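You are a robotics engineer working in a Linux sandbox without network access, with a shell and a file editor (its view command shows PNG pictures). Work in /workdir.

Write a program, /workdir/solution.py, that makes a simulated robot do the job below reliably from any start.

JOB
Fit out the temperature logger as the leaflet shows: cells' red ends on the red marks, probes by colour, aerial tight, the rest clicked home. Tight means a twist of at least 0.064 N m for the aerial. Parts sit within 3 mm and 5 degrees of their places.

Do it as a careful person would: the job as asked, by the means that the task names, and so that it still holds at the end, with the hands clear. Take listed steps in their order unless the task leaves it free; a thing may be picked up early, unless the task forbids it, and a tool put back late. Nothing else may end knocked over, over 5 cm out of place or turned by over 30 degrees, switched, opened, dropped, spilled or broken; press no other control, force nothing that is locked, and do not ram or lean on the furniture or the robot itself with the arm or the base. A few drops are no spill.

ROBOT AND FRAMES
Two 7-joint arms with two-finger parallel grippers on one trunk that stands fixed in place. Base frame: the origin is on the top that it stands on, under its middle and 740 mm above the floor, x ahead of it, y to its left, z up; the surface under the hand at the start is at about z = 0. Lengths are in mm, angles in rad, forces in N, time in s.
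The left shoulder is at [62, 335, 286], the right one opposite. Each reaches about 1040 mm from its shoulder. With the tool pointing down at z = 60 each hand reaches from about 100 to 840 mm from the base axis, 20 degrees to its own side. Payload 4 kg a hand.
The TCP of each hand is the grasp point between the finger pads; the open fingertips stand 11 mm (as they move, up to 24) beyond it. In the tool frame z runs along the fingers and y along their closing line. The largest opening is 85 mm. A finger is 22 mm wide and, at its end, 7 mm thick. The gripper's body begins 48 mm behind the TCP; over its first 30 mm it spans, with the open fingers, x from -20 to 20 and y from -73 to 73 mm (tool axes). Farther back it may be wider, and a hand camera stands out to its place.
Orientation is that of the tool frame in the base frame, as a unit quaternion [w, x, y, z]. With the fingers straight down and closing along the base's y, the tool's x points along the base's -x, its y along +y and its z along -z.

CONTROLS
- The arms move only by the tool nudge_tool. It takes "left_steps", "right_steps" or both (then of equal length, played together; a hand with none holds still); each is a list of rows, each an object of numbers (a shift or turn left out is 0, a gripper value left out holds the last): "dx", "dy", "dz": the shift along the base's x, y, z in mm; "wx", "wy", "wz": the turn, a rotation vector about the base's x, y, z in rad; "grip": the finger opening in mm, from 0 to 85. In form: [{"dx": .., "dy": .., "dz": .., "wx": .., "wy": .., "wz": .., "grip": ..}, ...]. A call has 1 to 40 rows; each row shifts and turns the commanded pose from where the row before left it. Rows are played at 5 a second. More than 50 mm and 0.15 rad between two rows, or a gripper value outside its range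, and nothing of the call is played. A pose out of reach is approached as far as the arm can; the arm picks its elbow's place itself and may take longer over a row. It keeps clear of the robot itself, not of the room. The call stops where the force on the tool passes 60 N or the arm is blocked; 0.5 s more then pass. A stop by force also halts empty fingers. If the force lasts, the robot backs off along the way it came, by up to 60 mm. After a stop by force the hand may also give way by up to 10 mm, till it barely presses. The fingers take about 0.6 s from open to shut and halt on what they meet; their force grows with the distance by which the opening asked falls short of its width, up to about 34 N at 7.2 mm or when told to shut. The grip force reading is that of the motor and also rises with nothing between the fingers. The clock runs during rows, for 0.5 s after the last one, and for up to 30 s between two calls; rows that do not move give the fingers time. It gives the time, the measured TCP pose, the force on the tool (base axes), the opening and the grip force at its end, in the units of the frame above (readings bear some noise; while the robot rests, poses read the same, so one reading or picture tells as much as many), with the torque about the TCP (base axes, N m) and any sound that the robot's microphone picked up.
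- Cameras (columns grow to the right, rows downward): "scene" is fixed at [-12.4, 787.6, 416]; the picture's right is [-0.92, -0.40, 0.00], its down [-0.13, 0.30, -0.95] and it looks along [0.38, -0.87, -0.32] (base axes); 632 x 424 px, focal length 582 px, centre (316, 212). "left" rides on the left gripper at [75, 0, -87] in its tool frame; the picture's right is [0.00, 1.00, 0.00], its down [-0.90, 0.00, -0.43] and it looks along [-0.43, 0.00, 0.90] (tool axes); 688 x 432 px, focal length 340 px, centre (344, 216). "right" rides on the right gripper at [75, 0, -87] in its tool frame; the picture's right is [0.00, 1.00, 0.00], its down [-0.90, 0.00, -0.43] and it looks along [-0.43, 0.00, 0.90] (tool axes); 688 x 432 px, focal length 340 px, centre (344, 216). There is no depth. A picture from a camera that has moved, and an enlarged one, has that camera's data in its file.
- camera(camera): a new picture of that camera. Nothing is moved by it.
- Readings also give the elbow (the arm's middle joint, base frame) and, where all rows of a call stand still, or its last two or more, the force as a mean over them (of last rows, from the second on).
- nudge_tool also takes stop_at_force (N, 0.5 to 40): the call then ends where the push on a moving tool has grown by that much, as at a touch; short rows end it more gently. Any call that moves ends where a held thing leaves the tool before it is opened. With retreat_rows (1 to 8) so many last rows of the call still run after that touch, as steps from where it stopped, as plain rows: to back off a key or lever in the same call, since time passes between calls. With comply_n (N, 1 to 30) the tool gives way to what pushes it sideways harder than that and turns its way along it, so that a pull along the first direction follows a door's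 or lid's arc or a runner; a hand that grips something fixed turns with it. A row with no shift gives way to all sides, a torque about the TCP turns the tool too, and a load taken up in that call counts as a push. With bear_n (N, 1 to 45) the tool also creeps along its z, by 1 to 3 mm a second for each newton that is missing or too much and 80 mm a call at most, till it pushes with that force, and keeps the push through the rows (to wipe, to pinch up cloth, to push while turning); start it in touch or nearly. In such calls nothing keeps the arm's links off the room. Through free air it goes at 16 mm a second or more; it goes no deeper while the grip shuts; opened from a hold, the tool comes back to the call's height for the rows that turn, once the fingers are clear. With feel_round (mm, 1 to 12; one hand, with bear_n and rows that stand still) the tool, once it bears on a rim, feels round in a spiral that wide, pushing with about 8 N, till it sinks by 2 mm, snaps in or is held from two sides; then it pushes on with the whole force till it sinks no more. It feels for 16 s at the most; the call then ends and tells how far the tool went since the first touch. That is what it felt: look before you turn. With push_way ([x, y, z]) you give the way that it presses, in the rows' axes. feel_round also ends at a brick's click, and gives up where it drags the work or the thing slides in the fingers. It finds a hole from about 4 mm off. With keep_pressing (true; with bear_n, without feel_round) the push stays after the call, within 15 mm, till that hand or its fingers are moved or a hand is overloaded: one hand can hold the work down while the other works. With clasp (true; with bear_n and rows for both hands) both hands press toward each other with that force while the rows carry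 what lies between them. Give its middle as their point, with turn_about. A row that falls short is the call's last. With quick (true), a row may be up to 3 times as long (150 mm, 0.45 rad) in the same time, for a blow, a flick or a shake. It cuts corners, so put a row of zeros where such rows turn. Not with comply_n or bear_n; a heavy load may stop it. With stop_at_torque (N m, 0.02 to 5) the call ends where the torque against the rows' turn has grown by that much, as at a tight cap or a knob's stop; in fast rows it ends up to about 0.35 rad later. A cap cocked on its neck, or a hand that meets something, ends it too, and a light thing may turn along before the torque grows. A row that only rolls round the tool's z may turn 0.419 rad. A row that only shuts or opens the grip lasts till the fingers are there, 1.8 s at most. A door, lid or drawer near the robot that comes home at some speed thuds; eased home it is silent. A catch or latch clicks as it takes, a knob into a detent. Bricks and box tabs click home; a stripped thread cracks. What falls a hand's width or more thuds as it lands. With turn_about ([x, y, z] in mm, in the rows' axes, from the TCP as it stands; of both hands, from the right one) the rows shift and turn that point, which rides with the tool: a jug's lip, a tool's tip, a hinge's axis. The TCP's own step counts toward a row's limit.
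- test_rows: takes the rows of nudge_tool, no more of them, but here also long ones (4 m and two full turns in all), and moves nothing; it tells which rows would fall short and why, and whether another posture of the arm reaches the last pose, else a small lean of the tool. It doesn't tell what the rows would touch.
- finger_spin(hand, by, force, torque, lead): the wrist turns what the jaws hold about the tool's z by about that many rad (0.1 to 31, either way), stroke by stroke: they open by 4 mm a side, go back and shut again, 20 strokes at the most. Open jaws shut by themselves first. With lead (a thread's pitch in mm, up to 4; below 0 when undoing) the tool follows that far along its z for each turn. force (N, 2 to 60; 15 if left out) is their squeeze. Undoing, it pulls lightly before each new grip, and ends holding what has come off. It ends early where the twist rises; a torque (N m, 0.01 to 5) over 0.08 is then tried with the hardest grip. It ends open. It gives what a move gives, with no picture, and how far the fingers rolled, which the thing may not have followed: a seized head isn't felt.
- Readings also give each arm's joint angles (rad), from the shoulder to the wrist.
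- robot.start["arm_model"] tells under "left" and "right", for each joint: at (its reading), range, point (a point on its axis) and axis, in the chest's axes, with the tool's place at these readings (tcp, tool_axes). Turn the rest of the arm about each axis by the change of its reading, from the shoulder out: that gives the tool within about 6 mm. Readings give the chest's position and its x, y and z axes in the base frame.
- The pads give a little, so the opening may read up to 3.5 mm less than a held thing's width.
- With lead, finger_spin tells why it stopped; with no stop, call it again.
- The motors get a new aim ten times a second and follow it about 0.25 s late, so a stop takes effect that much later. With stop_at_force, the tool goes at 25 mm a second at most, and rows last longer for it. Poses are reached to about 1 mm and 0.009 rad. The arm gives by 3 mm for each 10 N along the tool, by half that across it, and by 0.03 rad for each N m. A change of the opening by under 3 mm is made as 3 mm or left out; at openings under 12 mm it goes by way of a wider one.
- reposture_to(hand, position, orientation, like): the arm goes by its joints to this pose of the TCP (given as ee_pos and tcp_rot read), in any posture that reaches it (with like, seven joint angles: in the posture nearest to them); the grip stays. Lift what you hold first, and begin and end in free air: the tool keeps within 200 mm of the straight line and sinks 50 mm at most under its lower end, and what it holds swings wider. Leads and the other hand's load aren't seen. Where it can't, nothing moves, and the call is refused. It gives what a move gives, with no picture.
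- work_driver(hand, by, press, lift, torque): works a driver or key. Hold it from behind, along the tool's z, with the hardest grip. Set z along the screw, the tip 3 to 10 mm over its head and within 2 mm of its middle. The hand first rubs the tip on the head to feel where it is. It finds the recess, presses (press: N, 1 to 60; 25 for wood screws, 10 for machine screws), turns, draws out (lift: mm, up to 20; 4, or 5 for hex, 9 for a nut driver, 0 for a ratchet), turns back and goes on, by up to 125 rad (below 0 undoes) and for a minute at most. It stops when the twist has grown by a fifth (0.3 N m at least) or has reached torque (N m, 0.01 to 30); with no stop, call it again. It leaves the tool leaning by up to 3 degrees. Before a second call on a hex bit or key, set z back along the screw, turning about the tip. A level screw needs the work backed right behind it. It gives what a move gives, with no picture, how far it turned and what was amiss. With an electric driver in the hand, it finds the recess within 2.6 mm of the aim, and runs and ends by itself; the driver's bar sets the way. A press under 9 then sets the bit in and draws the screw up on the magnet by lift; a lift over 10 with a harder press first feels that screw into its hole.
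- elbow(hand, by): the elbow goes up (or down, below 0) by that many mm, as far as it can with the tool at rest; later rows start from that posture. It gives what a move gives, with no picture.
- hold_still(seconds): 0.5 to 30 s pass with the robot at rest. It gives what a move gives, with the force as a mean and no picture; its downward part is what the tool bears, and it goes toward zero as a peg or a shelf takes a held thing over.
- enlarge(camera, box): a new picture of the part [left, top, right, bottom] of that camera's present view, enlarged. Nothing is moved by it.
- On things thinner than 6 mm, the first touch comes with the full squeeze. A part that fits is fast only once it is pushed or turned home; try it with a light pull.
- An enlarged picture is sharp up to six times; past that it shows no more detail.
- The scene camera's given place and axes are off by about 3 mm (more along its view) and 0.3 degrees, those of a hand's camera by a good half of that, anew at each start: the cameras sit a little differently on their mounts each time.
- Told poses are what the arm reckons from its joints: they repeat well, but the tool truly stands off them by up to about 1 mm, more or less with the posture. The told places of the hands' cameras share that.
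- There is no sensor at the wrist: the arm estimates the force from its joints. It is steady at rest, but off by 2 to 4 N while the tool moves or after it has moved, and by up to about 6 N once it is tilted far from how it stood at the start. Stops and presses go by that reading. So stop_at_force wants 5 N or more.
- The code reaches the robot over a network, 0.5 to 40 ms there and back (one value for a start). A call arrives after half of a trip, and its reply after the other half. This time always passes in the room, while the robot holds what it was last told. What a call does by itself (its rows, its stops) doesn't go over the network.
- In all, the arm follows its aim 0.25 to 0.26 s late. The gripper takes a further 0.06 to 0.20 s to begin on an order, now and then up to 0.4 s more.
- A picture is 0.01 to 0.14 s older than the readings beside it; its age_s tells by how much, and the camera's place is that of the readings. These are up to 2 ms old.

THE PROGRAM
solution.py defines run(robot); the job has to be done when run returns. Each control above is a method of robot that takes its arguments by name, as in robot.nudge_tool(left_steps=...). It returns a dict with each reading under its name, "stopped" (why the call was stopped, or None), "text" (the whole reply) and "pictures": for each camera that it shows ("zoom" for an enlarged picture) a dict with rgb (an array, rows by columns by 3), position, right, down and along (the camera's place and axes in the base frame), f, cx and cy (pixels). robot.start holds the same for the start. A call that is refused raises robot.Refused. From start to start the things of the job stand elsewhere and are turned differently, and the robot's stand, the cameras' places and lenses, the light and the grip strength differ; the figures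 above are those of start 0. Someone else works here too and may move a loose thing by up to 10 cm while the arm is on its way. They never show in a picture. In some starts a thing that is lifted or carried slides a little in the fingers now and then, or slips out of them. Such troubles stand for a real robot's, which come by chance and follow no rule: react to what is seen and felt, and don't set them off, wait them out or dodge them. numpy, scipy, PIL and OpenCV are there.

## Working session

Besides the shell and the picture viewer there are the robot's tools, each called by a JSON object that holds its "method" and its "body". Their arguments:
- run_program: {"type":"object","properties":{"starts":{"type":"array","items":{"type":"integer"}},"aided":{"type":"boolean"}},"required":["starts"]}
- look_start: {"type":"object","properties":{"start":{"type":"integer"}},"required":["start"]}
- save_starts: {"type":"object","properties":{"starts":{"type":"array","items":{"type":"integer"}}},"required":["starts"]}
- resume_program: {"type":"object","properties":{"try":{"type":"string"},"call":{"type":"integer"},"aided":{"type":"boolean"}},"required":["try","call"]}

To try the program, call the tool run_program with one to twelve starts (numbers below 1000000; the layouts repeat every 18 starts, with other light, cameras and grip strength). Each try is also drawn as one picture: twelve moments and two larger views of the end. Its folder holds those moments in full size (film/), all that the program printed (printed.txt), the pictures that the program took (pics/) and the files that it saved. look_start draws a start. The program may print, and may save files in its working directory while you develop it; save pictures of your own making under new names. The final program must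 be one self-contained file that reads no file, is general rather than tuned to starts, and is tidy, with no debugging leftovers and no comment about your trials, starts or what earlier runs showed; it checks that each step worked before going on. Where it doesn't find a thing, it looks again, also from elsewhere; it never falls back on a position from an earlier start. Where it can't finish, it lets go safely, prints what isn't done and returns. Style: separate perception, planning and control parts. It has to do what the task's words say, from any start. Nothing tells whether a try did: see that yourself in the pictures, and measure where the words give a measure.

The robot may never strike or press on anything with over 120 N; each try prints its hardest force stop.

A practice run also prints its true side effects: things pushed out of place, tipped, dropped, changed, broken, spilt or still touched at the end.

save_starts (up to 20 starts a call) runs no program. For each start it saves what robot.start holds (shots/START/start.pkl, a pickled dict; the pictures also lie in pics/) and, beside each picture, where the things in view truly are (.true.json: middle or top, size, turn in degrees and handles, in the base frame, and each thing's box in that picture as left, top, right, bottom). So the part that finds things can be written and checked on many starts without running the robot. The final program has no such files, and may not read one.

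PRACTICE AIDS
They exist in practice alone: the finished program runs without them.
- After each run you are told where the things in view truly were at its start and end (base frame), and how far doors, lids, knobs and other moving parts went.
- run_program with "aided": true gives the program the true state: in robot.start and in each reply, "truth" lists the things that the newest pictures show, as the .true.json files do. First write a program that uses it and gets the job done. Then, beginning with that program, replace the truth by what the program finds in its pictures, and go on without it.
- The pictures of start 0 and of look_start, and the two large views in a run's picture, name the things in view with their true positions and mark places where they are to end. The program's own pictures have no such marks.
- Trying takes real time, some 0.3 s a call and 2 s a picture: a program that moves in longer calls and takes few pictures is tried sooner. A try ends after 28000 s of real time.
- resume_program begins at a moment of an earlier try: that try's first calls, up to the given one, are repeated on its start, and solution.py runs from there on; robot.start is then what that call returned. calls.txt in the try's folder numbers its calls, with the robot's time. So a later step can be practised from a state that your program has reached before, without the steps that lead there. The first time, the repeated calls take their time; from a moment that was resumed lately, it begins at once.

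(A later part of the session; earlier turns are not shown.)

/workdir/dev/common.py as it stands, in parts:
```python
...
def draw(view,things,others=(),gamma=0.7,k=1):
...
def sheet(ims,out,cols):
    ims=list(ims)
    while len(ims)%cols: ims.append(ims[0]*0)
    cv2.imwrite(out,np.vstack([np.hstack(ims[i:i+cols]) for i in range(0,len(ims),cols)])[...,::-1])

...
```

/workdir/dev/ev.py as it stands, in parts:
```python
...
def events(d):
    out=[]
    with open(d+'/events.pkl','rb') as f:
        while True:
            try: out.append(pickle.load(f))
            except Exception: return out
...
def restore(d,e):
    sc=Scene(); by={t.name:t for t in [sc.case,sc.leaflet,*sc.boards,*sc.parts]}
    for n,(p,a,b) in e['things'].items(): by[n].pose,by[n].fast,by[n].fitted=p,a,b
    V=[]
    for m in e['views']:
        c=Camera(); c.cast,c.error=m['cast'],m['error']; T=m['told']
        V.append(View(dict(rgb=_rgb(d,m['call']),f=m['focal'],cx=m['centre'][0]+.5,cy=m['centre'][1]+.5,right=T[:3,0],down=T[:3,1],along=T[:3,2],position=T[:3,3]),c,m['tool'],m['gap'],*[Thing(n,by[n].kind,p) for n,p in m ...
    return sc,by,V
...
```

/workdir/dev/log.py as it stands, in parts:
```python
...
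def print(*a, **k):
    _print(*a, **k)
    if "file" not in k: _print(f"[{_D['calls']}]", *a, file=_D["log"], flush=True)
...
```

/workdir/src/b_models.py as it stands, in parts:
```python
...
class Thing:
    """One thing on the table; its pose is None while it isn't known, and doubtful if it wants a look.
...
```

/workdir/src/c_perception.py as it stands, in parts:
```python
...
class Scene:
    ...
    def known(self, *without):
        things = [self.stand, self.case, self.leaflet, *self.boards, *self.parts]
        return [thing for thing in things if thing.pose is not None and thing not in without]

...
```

```bash
cd /workdir; cat > dev/lg.sh <<'EOF'
#!/bin/bash
# the log of a run without the routine sightings
grep -v " track .* True\| find .* True.*ERR\[[-0-9. ]*\] #[0-9]*X\| calibrate \| bore \| gripped \| pick at " $1/log.txt | grep -v "^\[[0-9]*\] \[" | cut -c1-${2:-200}
EOF
chmod +x dev/lg.sh; dev/lg.sh runs/016_start70 | sed -n '12,200p'
```

```text
[60 88s] find battery board [328.  362.2   5. ] tilt0 0.64 True <6v> ERR[0.  0.2] #14
[69 109s] find display [ 334.1 -109.9   23. ] tilt0 0.46 True <3v> ERR[ 1.1 -0.9  1. ] #20
[69 109s] find aerial [ 327.6 -214.7   53.7] tilt0 0.80 True <3v> ERR[ 0.6 -0.7  0.7] #21
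[91 138s] find display [ 333.9 -109.9   22.4] tilt0 0.54 True <3v> ERR[ 0.9 -0.9  0.4] #26
[102 151s] find first cell [298.6 401.   23.5] tilt90 0.64 True <3v> ERR[ 0.6 -0.   0.5] #29
[102 151s] misfit first cell 375.95 -25.66 1.23 False 
[102 151s] move first cell left w26 cost 0.85 (0.15,0.15) lean 15,0 gaps 38,38 to [242.3  29.3  49.2] 
[116 174s] in hand first cell firm [-0.5 -0.6 -0.3] ry-0.0 0.59 ERR[ 0.5 -0.1  0.4] slid [-0.5 -0.6 -0.7] ry-1.1 0.61 ERR[ 0.5 -0.   0.8]  #31
[116 174s] aim [1.  0.4 0.7]r[ 0.  -0.1  0.1] 
[120 180s] touch [-0.   0.7  7.5] [-0.9, 1.2, -0.6] 
[121 182s] reply nudge_tool snap None {} 
[122 183s] pushed [-0.3  0.5  0.6] [-2.1, 3.5, 5.8] 1 
[133 192s] misfit first cell 0.19 1.30 0.00 True 
[142 200s] find second cell [339.3 290.5  23. ] tilt90 0.58 True <3v> ERR[ 0.3 -0.5  0. ] #35
[142 200s] misfit second cell 232.57 -26.09 2.80 False 
[142 200s] move second cell left w26 cost 0.68 (0.00,0.15) lean 0,0 gaps 38,38 to [230.5  85.   49.1] 
[156 221s] in hand second cell firm [ 0.3 -0.5  0.2] ry-0.0 0.66 ERR[-0.1  0.6 -0.7] slid [ 0.6 -0.4 -0.5] ry-0.6 0.67 ERR[-0.   0.3 -0. ]  #37
[156 221s] aim [-0.6  0.6 -0.4]r[-0.   0.2 -0. ] 
[165 232s] touch [-0.   1.2  6.9] [-1.1, 3.7, -2.1] 
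[166 234s] reply nudge_tool snap None {} 
[167 235s] pushed [-0.2  1.1 -0.5] [-2.2, 5.0, 4.6] 1 
[178 244s] misfit second cell 0.25 1.19 0.01 True 
[187 252s] find cover [366.1 408.1  28.4] tilt5 0.63 True <3v> ERR[ 0.1 -0.9  0.4] #41
[187 252s] misfit cover 374.08 -23.82 0.27 False 
[187 252s] move cover left w42 cost 0.62 (0.03,0.15) lean 5,0 gaps 54,54 to [236.3  57.2  36.2] 
[200 271s] in hand cover firm [ 0.8 -0.8  0.6] ry-0.0 0.58 ERR[0.5 0.2 0.5] slid [-2.9 -0.8  0.9] ry-0.2 0.72 ERR[-0.2  3.7  0.1] SLID #43
[200 271s] aim [ 2.2  0.7 -1.3]r[-0.   0.3 -0. ] 
[208 281s] touch [-0.8 -0.3 19.9] [0.6, 1.2, -1.2] 
[210 284s] pushed [-0.5 -0.2  9.7] [0.0, 1.4, 5.5] 0 
[211 292s] reply nudge_tool snap stopped in row 3 (left hand): it sank and bears again, or is held from two sides; the commanded pose is now the measured one {'the left tool went since the first touch
[212 293s] felt [-0.9  4.6 -1.7] [0.6, -0.2, -0.9] 1 
[223 303s] misfit cover 0.08 0.72 0.00 True 
[234 317s] find display [ 333.6 -109.9   22.4] tilt0 0.56 True <3v> ERR[ 0.6 -0.9  0.4] #47
[234 317s] misfit display 238.99 -17.60 2.99 False 
[234 317s] move display left w54 cost 0.95 (0.00,0.00) lean 0,0 gaps 66,66 to [270.  120.5  36. ] 
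[255 352s] in hand display firm [ 0.6 -0.2  0.5] ry0.1 0.80 ERR[-0.5  0.1  2.2] slid [-0.9 -0.3  2.6] ry-0.3 0.87 ERR[1.1 0.4 0.1]  #51
[255 352s] aim [-0.1  0.4 -0.9]r[ 0.  -0.1 -0. ] 
[263 361s] touch [-0.5 -0.7  9.1] [-2.5, -1.5, 1.2] 
[264 363s] reply nudge_tool snap None {} 
[265 364s] pushed [-0.8 -0.5  2.4] [-3.5, 0.0, 6.8] 1 
[276 373s] misfit display 0.23 0.18 0.01 True 
[287 390s] find memory stick [ 275.2 -210.2   34.5] tilt0 0.66 True <3v> ERR[ 0.2 -0.2 -0.5] #55
[287 390s] misfit memory stick 247.79 -13.06 0.29 False 
[287 390s] move memory stick right w19 cost 0.86 (0.05,0.16) lean 11,11 gaps 31,31 to [287.6  37.3  36.1] 
[305 420s] in hand memory stick firm [0.6 0.2 0.5] ry-0.0 0.48 ERR[-0.2 -0.1  2.1] slid [-1.1 -0.1  2.3] ry-0.8 0.68 ERR[ 1.2 -0.1 -0. ] SLID #58
[305 420s] aim [ 0.9  0.3 -2.5]r[ 0.   0.8 -0.1] 
[314 432s] touch [0.7 0.6 5.6] [-1.4, -0.3, 0.8] 
[315 434s] reply nudge_tool snap None {} 
[316 435s] pushed [ 0.7  0.5 -0.3] [-1.5, -1.1, 8.4] 1 
[327 444s] misfit memory stick 0.46 0.13 0.01 True 
[338 461s] find aerial [ 327.1 -214.7   53.8] tilt0 0.78 True <3v> ERR[ 0.1 -0.7  0.8] #62
[338 461s] misfit aerial 209.49 -28.04 0.00 False 
[338 461s] move aerial right w17 cost 2.24 (0.00,0.00) lean 0,0 gaps 29,29 to [342.4  -5.8  39.4] 
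[357 496s] in hand aerial firm [ 0.4 -0.1  0.4] ry0.0 0.68 ERR[0.1 0.4 1.3] slid [ 2.3 -0.1  1.4] ry-3.4 0.66 ERR[-1.8  0.4  0.2]  #67
[357 496s] aim [-0.2  0.2  0.4]r[-0.  -0.5 -0. ] 
[366 507s] touch [-0.3 -0.   4.3] [-1.0, -0.1, 0.0] 
[367 570s] spin None 17.98 79.90 [0.1, 0.01, -0.05] 
[368 591s] reply finger_spin None the twist at the wrist rose to the torque asked for {'fingers rolled': 0.384, 'strokes': 2} 
[368 591s] spin the twist at the wrist rose to the torque asked for 0.38 80.10 [-0.04, -0.2, 0.01] 
[379 600s] misfit aerial 0.59 1.40 0.00 True 
[388 609s] find purple probe [ 383.9 -188.6   55.8] tilt0 0.53 True <3v> ERR[ 0.9 -0.6  0.8] #72
[388 609s] misfit purple probe 241.10 -8.98 0.00 False 
[388 609s] move purple probe right w15.8 cost 0.70 (0.00,0.00) lean 0,0 gaps 27.8,27.8 to [331.4  46.7  35.4] 
[402 634s] in hand purple probe firm [ 0.3 -0.6  0.2] ry0.0 0.27 ERR[ 0.6 -0.1 -0. ] slid [-0.2 -1.1  0.2] ry1.1 0.34 ERR[1.2 0.2 0. ] SLID #78
[402 634s] aim [ 0.1  0.9 -0.2]r[ 0.  -0.9 -0. ] 
[408 642s] touch [ 0.4 -0.4  6.4] [-1.3, 1.2, 0.1] 
[409 644s] reply nudge_tool snap None {} 
[410 646s] pushed [ 0.4 -0.2  0.4] [-0.7, -0.9, 10.9] 1 
[422 657s] misfit purple probe 0.24 0.71 0.00 True 
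[431 665s] find green probe [ 390.8 -113.2   55.6] tilt0 0.58 True <3v> ERR[ 0.8 -0.2  0.6] #82
[431 665s] misfit green probe 208.41 -9.33 0.00 False 
[431 665s] move green probe right w15.8 cost 0.81 (0.00,0.01) lean 0,0 gaps 27.8,27.8 to [323.2  83.9  35.5] 
[449 696s] in hand green probe firm [-0.3 -0.7 -0.3] ry-0.0 0.33 ERR[0.3 0.2 0.2] slid [ 0.3 -0.7 -1.1] ry12.0 0.37 ERR[ 0.3 -0.5  1. ]  #85
[449 696s] aim [ 0.2  0.5 -0.1]r[0.  0.2 0. ] 
[456 706s] touch [0.3 0.2 5.9] [-0.3, 0.6, -1.1] 
[457 708s] reply nudge_tool snap None {} 
[458 709s] pushed [0.5 0.4 0.2] [-1.6, -2.8, 9.6] 1 
[470 720s] misfit green probe 0.35 0.59 0.00 True 
[479 728s] find yellow probe [ 380.3 -226.5   55.8] tilt0 0.60 True <3v> ERR[ 0.3 -0.5  0.8] #89
[479 728s] misfit yellow probe 353.49 -9.26 0.00 False 
[479 728s] move yellow probe right w15.8 cost 1.39 (0.00,0.46) lean 0,0 gaps 27.8,22.8 to [315.3 121.   35.7] 
[497 764s] in hand yellow probe firm [-0.  -0.2 -0. ] ry0.0 0.36 ERR[ 0.2 -0.6  0.4] slid [-0.2 -0.2 -0.1] ry0.4 0.33 ERR[ 0.1 -0.4  0.4]  #93
[497 764s] aim [0.1 0.3 0.1]r[0.  0.2 0. ] 
[506 776s] touch [-0.2  0.   6.3] [-0.5, -0.5, 0.4] 
[507 778s] reply nudge_tool snap None {} 
[508 779s] pushed [0.  0.1 0.4] [-3.5, -2.9, 11.5] 1 
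[520 790s] misfit yellow probe 0.25 0.21 0.00 True 
[529 798s] find red probe [ 387.4 -150.9   55.6] tilt0 0.64 True <3v> ERR[ 0.4 -0.9  0.6] #97
[529 798s] misfit red probe 319.15 -9.39 0.00 False 
[529 798s] move red probe left w15.8 cost 1.33 (0.05,0.16) lean 11,11 gaps 27.8,27.8 to [307.6 158.   35.6] 
[547 835s] in hand red probe firm [ 0.  -0.8 -0. ] ry-0.0 0.31 ERR[1.  0.8 1.2] slid [ 0.3  2.8 -0.2] ry-1.0 0.29 ERR[-2.1  2.5  1.5]  #100
[547 835s] aim [ 0.4  0.8 -0.6]r[0.  0.2 0. ] 
[552 841s] touch [0.4 0.4 6. ] [1.1, 1.6, 0.2] 
[553 844s] reply nudge_tool snap None {} 
[554 845s] pushed [0.2 0.4 0.1] [1.0, 3.0, 6.3] 1 
[565 854s] misfit red probe 0.07 0.91 0.00 True 
[576] All parts are fitted.
```

```bash
cd /workdir && cat > dev/lg.sh <<'EOF'
#!/bin/bash
# the log of a run without the routine sightings
grep -v " track .* True\| calibrate \| bore \| gripped \| pick at \|nudge_tool snap None" $1/log.txt | grep -v "^\[[0-9]*\] \[" | python3 -c "
import sys,re
for l in sys.stdin:
    m=re.search(r'ERR\[(.*?)\]',l)
    if ' find ' in l and 'True' in l and (not m or max(abs(float(x)) for x in m.group(1).split())<3): continue
    if ' misfit ' in l and float(l.split()[-4])>20: continue
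    print(re.sub(r' +',' ',l.rstrip())[:${2:-200}])"
EOF
dev/lg.sh runs/016_start55 | head -75
```

```text
[20 32s] find leaflet [489.6 12.4 133.1] tilt0 0.64 True <6v> ERR[ 0.2 -3.5] #2
[60 90s] find green probe [287.7 -83.5 58.5] tilt0 0.50 True <6v> ERR[0.7 0.5 3.5] #10
[90 138s] move first cell left w26 cost 0.90 (0.15,0.15) lean 15,0 gaps 38,38 to [228.2 120.4 50.1]
[106 162s] in hand first cell firm [ 0.3 -0.2 0.2] ry-0.0 0.40 ERR[-0.3 -0.4 0.7] slid [ 0.6 -0.3 -0.6] ry-0.9 0.40 ERR[-0.2 -0.1 1.5] #28
[106 162s] aim [0.4 0.2 0.1]r[-0. -0. 0.]
[114 172s] touch [-0.3 -0.9 7.5] [-2.6, -3.3, -0.8]
[116 175s] pushed [-0.3 -0.9 -0.5] [-2.3, -2.6, 5.8] 1
[127 184s] misfit first cell 0.23 1.00 0.01 True
[136 193s] move second cell left w26 cost 0.86 (0.15,0.15) lean 15,0 gaps 38,38 to [207.8 67.5 50. ]
[150 212s] in hand second cell firm [-0.2 -0.4 -0.1] ry-0.0 0.60 ERR[-0.6 -0.5 0.8] slid [-0. -0.5 -0.8] ry-1.2 0.61 ERR[-0.5 -0.3 1.5] #34
[150 212s] aim [-0.3 0.4 -0.3]r[-0. 0. 0.1]
[154 217s] touch [-0.1 -1.1 7.7] [-0.4, -0.8, 1.5]
[156 220s] pushed [-0.1 -1.1 0.2] [-2.5, -0.6, 5.6] 1
[167 229s] misfit second cell 0.24 1.06 0.00 True
[176] Setback: there is no room to take hold of the cover.
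[185] Setback: there is no room to take hold of the cover.
[194] Setback: there is no room to take hold of the cover.
[203 270s] move cover left w42 cost 0.65 (0.02,0.15) lean 4,0 gaps 54,54 to [218. 93.8 36.8]
[216 289s] in hand cover firm [ 0.3 -0.3 0.3] ry-0.0 0.55 ERR[0.3 0.6 0.9] slid [-3.8 -0.3 0.6] ry-0.1 0.67 ERR[-1.2 -3.2 0.6] SLID #47
[216 289s] aim [ 3.8 0.2 -1.3]r[-0. 0.3 0. ]
[225 300s] touch [-0.7 -0.7 19.8] [-1.6, -2.0, 0.4]
[227 303s] pushed [-1.2 -3.6 -0.1] [-3.2, -5.4, 4.9] 1
[238 312s] misfit cover 0.11 0.30 0.00 True
[249 326s] move display right w54 cost 1.02 (0.17,0.02) lean 5,5 gaps 66,66 to [320. 38.1 8.5]
[280 378s] move display left w54 cost 0.82 (0.20,0.00) lean 29,0 gaps 66,66 to [155.5 59.4 36.8]
[300 411s] in hand display firm [ 0.3 -0.2 0.2] ry-0.0 0.59 ERR[0.4 0.4 1.9] slid [-0.6 -0.1 1.3] ry-0.7 0.59 ERR[-0.4 0.7 0.8] #58
[300 411s] aim [-1.1 0.3 -0.2]r[-0.1 0.1 -0. ]
[308 421s] touch [-0.1 -0.5 6.9] [-0.2, 0.4, 0.2]
[310 424s] pushed [ 0.3 -0.6 0.9] [-0.2, -1.5, -0.4] 1
[321 433s] misfit display 0.62 0.27 0.00 True
[332 446s] move memory stick right w19 cost 0.60 (0.00,0.00) lean 0,0 gaps 31,31 to [ 468.1 -391.9 6. ]
[360 499s] move memory stick right w19 cost 3.42 (0.75,0.77) lean 57,34 gaps 31,31 to [186.1 138.7 36.9]
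[377 538s] in hand memory stick firm [-0.4 0.2 -0.3] ry-0.0 0.57 ERR[-0.4 0.7 1.5] slid [-0.8 0.3 0.5] ry-2.1 0.61 ERR[0.3 0.4 1.1] #66
[377 538s] aim [ 2.2 -0.4 0. ]r[0. 0.1 0. ]
[385 548s] touch [ 0.2 0.3 10.2] [-1.8, -1.1, 1.0]
[387 551s] pushed [-0.3 0.3 9.8] [-2.0, -2.9, 10.3] 0
[388 556s] reply nudge_tool snap stopped in row 3 (right hand): it sank and bears again, or is held from two sides; the commanded pose is now the measured one {'the right tool went since the first tou
[389 557s] felt [-0.8 -0.9 0.9] [-0.7, -0.5, 0.7] 1
[400 566s] misfit memory stick 0.56 0.81 0.05 True
[409 574s] move aerial right w17 cost 1.46 (0.29,0.15) lean 22,22 gaps 29,29 to [ 380. -320. 0.]
[413 594s] track aerial [ 232.6 -190.1 54.9] tilt0 0.42 False <1v> ERR[-0.4 0.9 1.9] #74
[413] Setback: the aerial is no longer where it was.
[422 600s] move aerial right w17 cost 1.31 (0.14,0.15) lean 22,22 gaps 29,29 to [ 380. -320. 0.]
[426 611s] track aerial [ 232.3 -190. 55.1] tilt0 0.41 False <1v> ERR[-0.7 1. 2.1] #80
[454 649s] move aerial right w17 cost 2.85 (0.00,0.00) lean 0,0 gaps 29,29 to [163.5 205.2 40.4]
[467 673s] in hand aerial firm [ 0.1 -0.6 0.1] ry-0.0 0.71 ERR[0.3 0.2 2.2] slid [ 0.8 -0.6 -1.1] ry-0.1 0.66 ERR[ 1. -0.1 3.4] #83
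[467 673s] aim [-0.5 0.6 0. ]r[ 0. 0.2 -0. ]
[479 687s] touch [0.2 0.2 4.2] [1.6, 0.7, 0.3]
[480 759s] spin None 17.10 82.30 [-0.06, 0.11, 0.01]
[481 781s] reply finger_spin None the twist at the wrist rose to the torque asked for {'fingers rolled': 1.257, 'strokes': 3}
[481 781s] spin the twist at the wrist rose to the torque asked for 1.26 81.30 [-0.01, 0.02, 0.08]
[482 783s] no way right False [ 66.4 205.4 216.6]r[155.9 -90. 0. ] [1.436, 0.778, 0.105, 1.463, -0.098, 0.901, -1.576]
[484 789s] no way right False [ 66.4 205.4 216.6]r[155.9 -90. 0. ] [0.305, 0.079, 0.086, 1.541, -0.005, 1.518, -1.791]
[486 794s] no way right False [ 66.4 205.4 216.6]r[155.9 -90. 0. ] [1.555, 0.565, -0.002, 0.852, 0.002, 1.724, -2.604]
[486] Setback: the right arm has no way to its goal.
[486 794s] no way right False [ 66.4 205.4 216.6]r[155.9 -90. 0. ] [1.555, 0.565, -0.002, 0.852, 0.002, 1.724, -2.604]
[488 800s] no way right False [ 66.4 205.4 216.6]r[155.9 -90. 0. ] [0.288, 0.08, 0.072, 1.539, -0.009, 1.52, -1.785]
[490 805s] no way right False [ 66.4 205.4 216.6]r[155.9 -90. 0. ] [1.557, 0.565, -0.005, 0.852, 0.005, 1.726, -2.609]
[490] Setback: the right arm has no way to its goal.
[490 805s] no way right False [ 66.4 205.4 216.6]r[155.9 -90. 0. ] [1.557, 0.565, -0.005, 0.852, 0.005, 1.726, -2.609]
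[492 810s] no way right False [ 66.4 205.4 216.6]r[155.9 -90. 0. ] [0.304, 0.082, 0.087, 1.536, -0.009, 1.524, -1.785]
[494 816s] no way right False [ 66.4 205.4 216.6]r[155.9 -90. 0. ] [1.553, 0.565, -0.014, 0.85, 0.01, 1.726, -2.609]
[494] Setback: the right arm has no way to its goal.
[494 816s] no way right False [ 66.4 205.4 216.6]r[155.9 -90. 0. ] [1.553, 0.565, -0.014, 0.85, 0.01, 1.726, -2.609]
[496 821s] no way right False [ 66.4 205.4 216.6]r[155.9 -90. 0. ] [0.295, 0.082, 0.082, 1.538, -0.012, 1.522, -1.782]
[498 826s] no way right False [ 66.4 205.4 216.6]r[155.9 -90. 0. ] [1.555, 0.564, -0.002, 0.855, 0.0, 1.723, -2.602]
[498] Setback: the right arm has no way to its goal.
[498 826s] no way right False [ 66.4 205.4 216.6]r[155.9 -90. 0. ] [1.555, 0.564, -0.002, 0.855, 0.0, 1.723, -2.602]
[500 832s] no way right False [ 66.4 205.4 216.6]r[155.9 -90. 0. ] [0.311, 0.079, 0.096, 1.541, -0.01, 1.518, -1.785]
[502 837s] no way right False [ 66.4 205.4 216.6]r[155.9 -90. 0. ] [1.553, 0.562, -0.009, 0.859, 0.003, 1.719, -2.608]
[502] Setback: the right arm has no way to its goal.
[502 837s] no way right False [ 66.4 205.4 216.6]r[155.9 -90. 0. ] [1.553, 0.562, -0.009, 0.859, 0.003, 1.719, -2.608]
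[504 842s] no way right False [ 66.4 205.4 216.6]r[155.9 -90. 0. ] [0.323, 0.08, 0.103, 1.539, -0.005, 1.522, -1.789]
[506 847s] no way right False [ 66.4 205.4 216.6]r[155.9 -90. 0. ] [1.555, 0.564, -0.007, 0.855, 0.005, 1.721, -2.606]
[506] Setback: the right arm has no way to its goal.
```

```bash
cd /workdir && dev/lg.sh runs/016_start59 | grep -v "aim\|pushed\|misfit"; grep -A3 -B3 "left the tool\|gap [0-5]\.[0-9] " runs/016_start59/trace.txt | head -20 | cut -c1-250
```

```text
[60 83s] find second cell [312. 238.7 18.5] tilt90 0.29 False <6v> ERR[ 0. -5.3 -4.5] #6
[60 83s] find purple probe [ 356.1 -227.2 58.6] tilt0 0.33 True <6v> ERR[0.1 0.8 3.6] #9
[60 83s] find green probe [ 351.8 -152. 58.7] tilt0 0.49 True <6v> ERR[ 0.8 -0. 3.7] #10
[60 83s] find yellow probe [ 349.2 -264.9 57.5] tilt18 0.27 False <6v> ERR[-8.8 1.1 2.5] #11
[60 83s] find red probe [295.9 248.2 40.7] tilt0 0.35 True <6v> ERR[-57.1 438.2 -14.3] #12
[66 101s] no way right False [ 201.2 -305.9 253. ]r[ 90. 155.9 0. ] [-0.241, 0.346, -1.527, 1.988, 0.38, 1.164, 0.653]
[68 111s] no way right False [ 201.2 -305.9 253. ]r[ 90. 155.9 0. ] [0.178, 0.087, -0.058, 1.534, 0.007, 1.524, -1.805]
[70 124s] no way right False [ 201.2 -305.9 253. ]r[ 90. 155.9 0. ] [0.22, -0.419, 0.028, 1.929, 0.012, 1.63, 1.899]
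[70] Setback: the right arm has no way to its goal.
[70 124s] no way right False [400. 0. 380.]r[ 127.3 -127.3 -0. ] [0.22, -0.419, 0.028, 1.929, 0.012, 1.63, 1.899]
[130 206s] find second cell [ 360.7 -184.9 27.1] tilt40 0.22 False <6v> ERR[ 48.7 -428.9 4.1] #20
[130 206s] find purple probe [ 354.7 -227.3 58.9] tilt0 0.48 True <6v> ERR[-1.3 0.7 3.9] #23
[130 206s] find green probe [ 351.4 -152. 58.9] tilt0 0.54 True <6v> ERR[ 0.4 -0. 3.9] #24
[130 206s] find yellow probe [ 356.8 -265.4 58.3] tilt0 0.47 True <6v> ERR[-1.2 0.6 3.3] #25
[130 206s] find red probe [ 353. -189.7 59.3] tilt0 0.57 True <6v> ERR[-0. 0.3 4.3] #26
[139 225s] find second cell [ 201.2 -167.5 58.7] tilt145 0.03 False <3v> ERR[-110.8 -411.5 35.7] #35
[145 240s] no way left False [387.6 451.4 253. ]r[155.9 90. 0. ] [-0.806, -0.435, -0.305, 2.328, -0.133, 1.232, -0.483]
[162 260s] move first cell left w26 cost 0.96 (0.05,0.35) lean 11,11 gaps 38,38 to [347.5 96.8 50.7]
[175 278s] in hand first cell firm [-0.6 0.4 -0.4] ry-0.0 0.61 ERR[ 0.7 -0.8 2.6] slid [-1.1 0.3 0.2] ry-0.9 0.62 ERR[ 0.7 -1.5 2.1] #44
[183 288s] touch [ 0.1 -0.7 7.8] [1.4, -0.3, -0.5]
[205 307s] move second cell left w26 cost 0.65 (0.00,0.15) lean 0,0 gaps 38,38 to [353.8 40.5 50.6]
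[220 328s] in hand second cell firm [-0.3 -0.2 -0.2] ry-0.0 0.63 ERR[0.8 0.8 1.9] slid [ 0.2 -0.3 -0.8] ry0.4 0.63 ERR[0.9 0.4 2.5] #50
[228 339s] touch [-0.1 0.5 7.5] [2.3, 2.7, -0.1]
[251 361s] move cover left w42 cost 0.61 (0.03,0.15) lean 5,0 gaps 54,54 to [350.8 68.9 37.9]
[263 379s] in hand cover firm [ 0.2 -0.6 0.1] ry0.0 0.56 ERR[0.4 1. 1.9] slid [-2.9 -0.6 0.2] ry0.2 0.69 ERR[0.1 4.1 1.8] SLID #56
[271 388s] touch [ 0.1 0.5 19.6] [3.8, 2.3, 0.8]
[297 420s] move display right w54 cost 0.99 (0.05,0.16) lean 11,11 gaps 66,66 to [311. 9.2 37.9]
[311 444s] in hand display firm [ 0. -0.1 -0. ] ry0.1 0.60 ERR[ 0.7 -0.4 1.4] slid [ 0.5 -0. -0.4] ry1.1 0.63 ERR[ 0.1 -0.4 1.7] #62
[319 454s] touch [1.1 0.2 6.2] [0.4, 0.8, 1.1]
[340 472s] test_rows right hand would fall short: row 6 (row 6: joint 3, 7 at its end (1 is at the shoulder); short by 10.0 mm and 0.017 rad; another posture of the arm reaches the last pose)
[340 472s] no way right True [ 366.7 -293.5 125.4]r[ 0. 180. 0.] [-2.161, -0.192, -2.471, 2.409, -0.213, 0.593, 3.0]
[345 496s] move memory stick left w19 cost 2.19 (0.14,0.16) lean 22,23 gaps 31,31 to [460. 448.5 6. ]
[376 558s] move memory stick left w19 cost 3.12 (0.58,0.77) lean 56,34 gaps 31,31 to [301.8 93.7 37.7]
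[395 590s] in hand memory stick firm [ 0.1 -0.3 0. ] ry-0.0 0.33 ERR[-3. -0.6 3.6] slid [ 0.3 -0.3 -0.3] ry-3.0 0.30 ERR[-3.3 -0.7 3.8] #71
[403 599s] touch [ 0.2 0.1 12. ] [2.5, -0.6, 0.0]
[428 630s] move aerial left w17 cost 3.05 (0.00,0.00) lean 0,0 gaps 29,29 to [251.3 142.4 41.1]
[447 676s] in hand aerial firm [0.2 0.1 0.2] ry-0.0 0.64 ERR[ 0.5 -0. 3.3] slid [ 0.9 0.1 -0.1] ry-0.7 0.58 ERR[0.1 0.5 3.6] #81
[455 686s] touch [-0.5 -0.2 7.6] [3.5, -0.1, -0.5]
[456 749s] spin None 17.98 85.40 [0.15, 0.15, 0.12]
[457 787s] reply finger_spin None the twist at the wrist rose to the torque asked for {'fingers rolled': 6.021, 'strokes': 5}
[457 787s] spin the twist at the wrist rose to the torque asked for 6.02 84.50 [-0.05, 0.28, 0.12]
[479 812s] move purple probe right w15.8 cost 0.82 (0.00,0.01) lean 0,0 gaps 27.8,27.8 to [256.9 89.1 37.7]
[493 839s] in hand purple probe firm [-0.2 -0.2 -0.1] ry-0.0 0.38 ERR[0.5 0.1 2.1] slid [-0.1 -0.2 0.5] ry-1.1 0.37 ERR[ 0.6 -0. 1.4] #91
[503 852s] touch [-0.2 0.4 5.9] [0.2, -0.7, -0.8]
[526 874s] move green probe right w15.8 cost 0.71 (0.00,0.00) lean 0,0 gaps 27.8,27.8 to [261. 50.5 37.7]
[541 903s] in hand green probe firm [-0.1 0.1 -0.1] ry-0.0 0.40 ERR[ 0.5 -0.7 2. ] slid [-0.1 0.1 2.8] ry-3.7 0.36 ERR[ 0.5 -0.7 -0.8] #98
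[549 914s] touch [-0. -0.1 10.4] [0.7, 0.9, 0.2]
[571 936s] move yellow probe right w15.8 cost 1.05 (0.00,0.45) lean 0,0 gaps 27.8,22.8 to [265. 13. 37.5]
[586 966s] in hand yellow probe firm [-0. 0.6 -0. ] ry0.0 0.29 ERR[ 0.9 -0.9 2.5] slid [0.8 0.6 0.4] ry-2.2 0.29 ERR[ 0.8 -0.1 2.1] #104
[594 976s] touch [ 0.6 0.2 11. ] [0.6, 0.6, 0.1]
[616 998s] move red probe right w15.8 cost 0.89 (0.05,0.16) lean 11,11 gaps 27.8,27.8 to [269. -24.6 37.5]
[631 1024s] reply nudge_tool None stopped in row 7 (right hand): the held thing left the tool; the commanded pose is now the measured one {}
[631] Setback: the red probe slipped out of the fingers.
[641 1034s] find red probe [308.9 -60.3 30.4] tilt53 0.55 True <3v> ERR[-0.1 -0.3 4.4] #111
[650 1042s] find red probe [309.2 -60.3 29.5] tilt55 0.54 True <3v> ERR[ 0.2 -0.3 3.5] #112
[650 1042s] move red probe right w15.8 cost 2.02 (0.28,0.77) lean 22,34 gaps 27.8,27.8 to [269. -24.6 37.5]
[665 1071s] in hand red probe firm [-0.5 -0.3 -0.4] ry0.0 0.25 ERR[ 1.2 -2.6 2.8] slid [-0.5 -0.3 -0.5] ry0.2 0.26 ERR[ 1.3 -2.6 2.9] #114
[673 1081s] touch [ 0.3 0.3 13.4] [0.9, -0.8, 0.1]
[676 1088s] reply nudge_tool snap stopped in row 3 (right hand): it sank and bears again, or is held from two sides; the commanded pose is now the measured one {'the right tool went since the first to
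[677 1089s] felt [ 1.2 -1.6 0.4] [1.4, 0.1, 0.7] 1
[700] All parts are fitted.
628 1020.5 nudge_tool right 6 [ 0.  0. 22.]   -> [351.5, -192.3, 79.9] F [-0.3, 0.0, -1.3] T [0.09, -0.16, -0.21] gap 15.5  
629 1020.5 test_rows right 9 [-84.5 165.3  18.4]  
630 1021.7 nudge_tool right 3 [ 0.   0.  20.3]   -> [351.5, -192.9, 100.8] F [-0.5, 0.9, -0.2] T [-0.17, -0.13, -0.13] gap 15.5  
631 1023.5 nudge_tool right 9 [-84.5 165.9  -0.6]   -> [275.8, -44.2, 99.7] F [1.7, -1.2, 0.5] T [0.39, 0.17, 0.26] gap 0.0  stopped in row 7 (right hand): the held thing left the tool; the commanded pose is now the
632 1023.5 test_rows right 15 [ 35.  129.  153.3]  
633 1025.0 nudge_tool right 4 [ 0.   0.  47.7]   -> [275.8, -44.4, 147.4] F [1.0, 0.1, -1.0] T [0.07, -0.03, 0.18] gap 0.0  
634 1028.5 nudge_tool right 15 [ 35.  129.2 105.6] [85.0]  -> [310.9, 84.4, 252.4] F [-0.1, 0.4, 0.0] T [0.05, -0.1, -0.05] gap 85.1  
635 1028.5 enlarge right    {'box': [44, 0, 688, 404]}
636 1028.5 test_rows right 10 [  91.3 -201.6    0.6]  
```

```bash
cd /workdir && grep "find cover" runs/016_start55/log.txt; cat > dev/h1.py <<'EOF'
exec(open('/workdir/dev/ev.py').read())
ims=[]
for a in sys.argv[1:]:
    d,n=a.split(':'); d=glob.glob(f'runs/{d}')[0]
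    e=[e for e in events(d) if e['n']==int(n) and e['what']=='regauge'][0]; sc,by,V=restore(d,e); th=Thing(e['name'],by[e['name']].kind,e['held'])
    ims.append(draw(V[0],[th],sc.known(),k=1))
sheet(ims,'view/a.jpg',3)
EOF
python dev/h1.py 016_start70:43 016_start70:58 016_start70:78 016_start59:71 016_start55:66 016_start59:114
```

```text
[60 90s] find cover [337.3 424.   28.7] tilt0 0.61 True <6v> ERR[0.3 1.  1.7] #7
[176 238s] find cover [337.5 423.5  28.5] tilt76 0.57 True <3v> ERR[0.5 0.5 1.5] #38
[185 249s] find cover [337.5 423.4  28.3] tilt75 0.55 True <3v> ERR[0.5 0.4 1.3] #40
[194 260s] find cover [337.4 423.5  28.4] tilt76 0.57 True <3v> ERR[0.4 0.5 1.4] #42
[203 270s] find cover [337.1 423.5  28.3] tilt4 0.63 True <3v> ERR[0.1 0.5 1.3] #44
```

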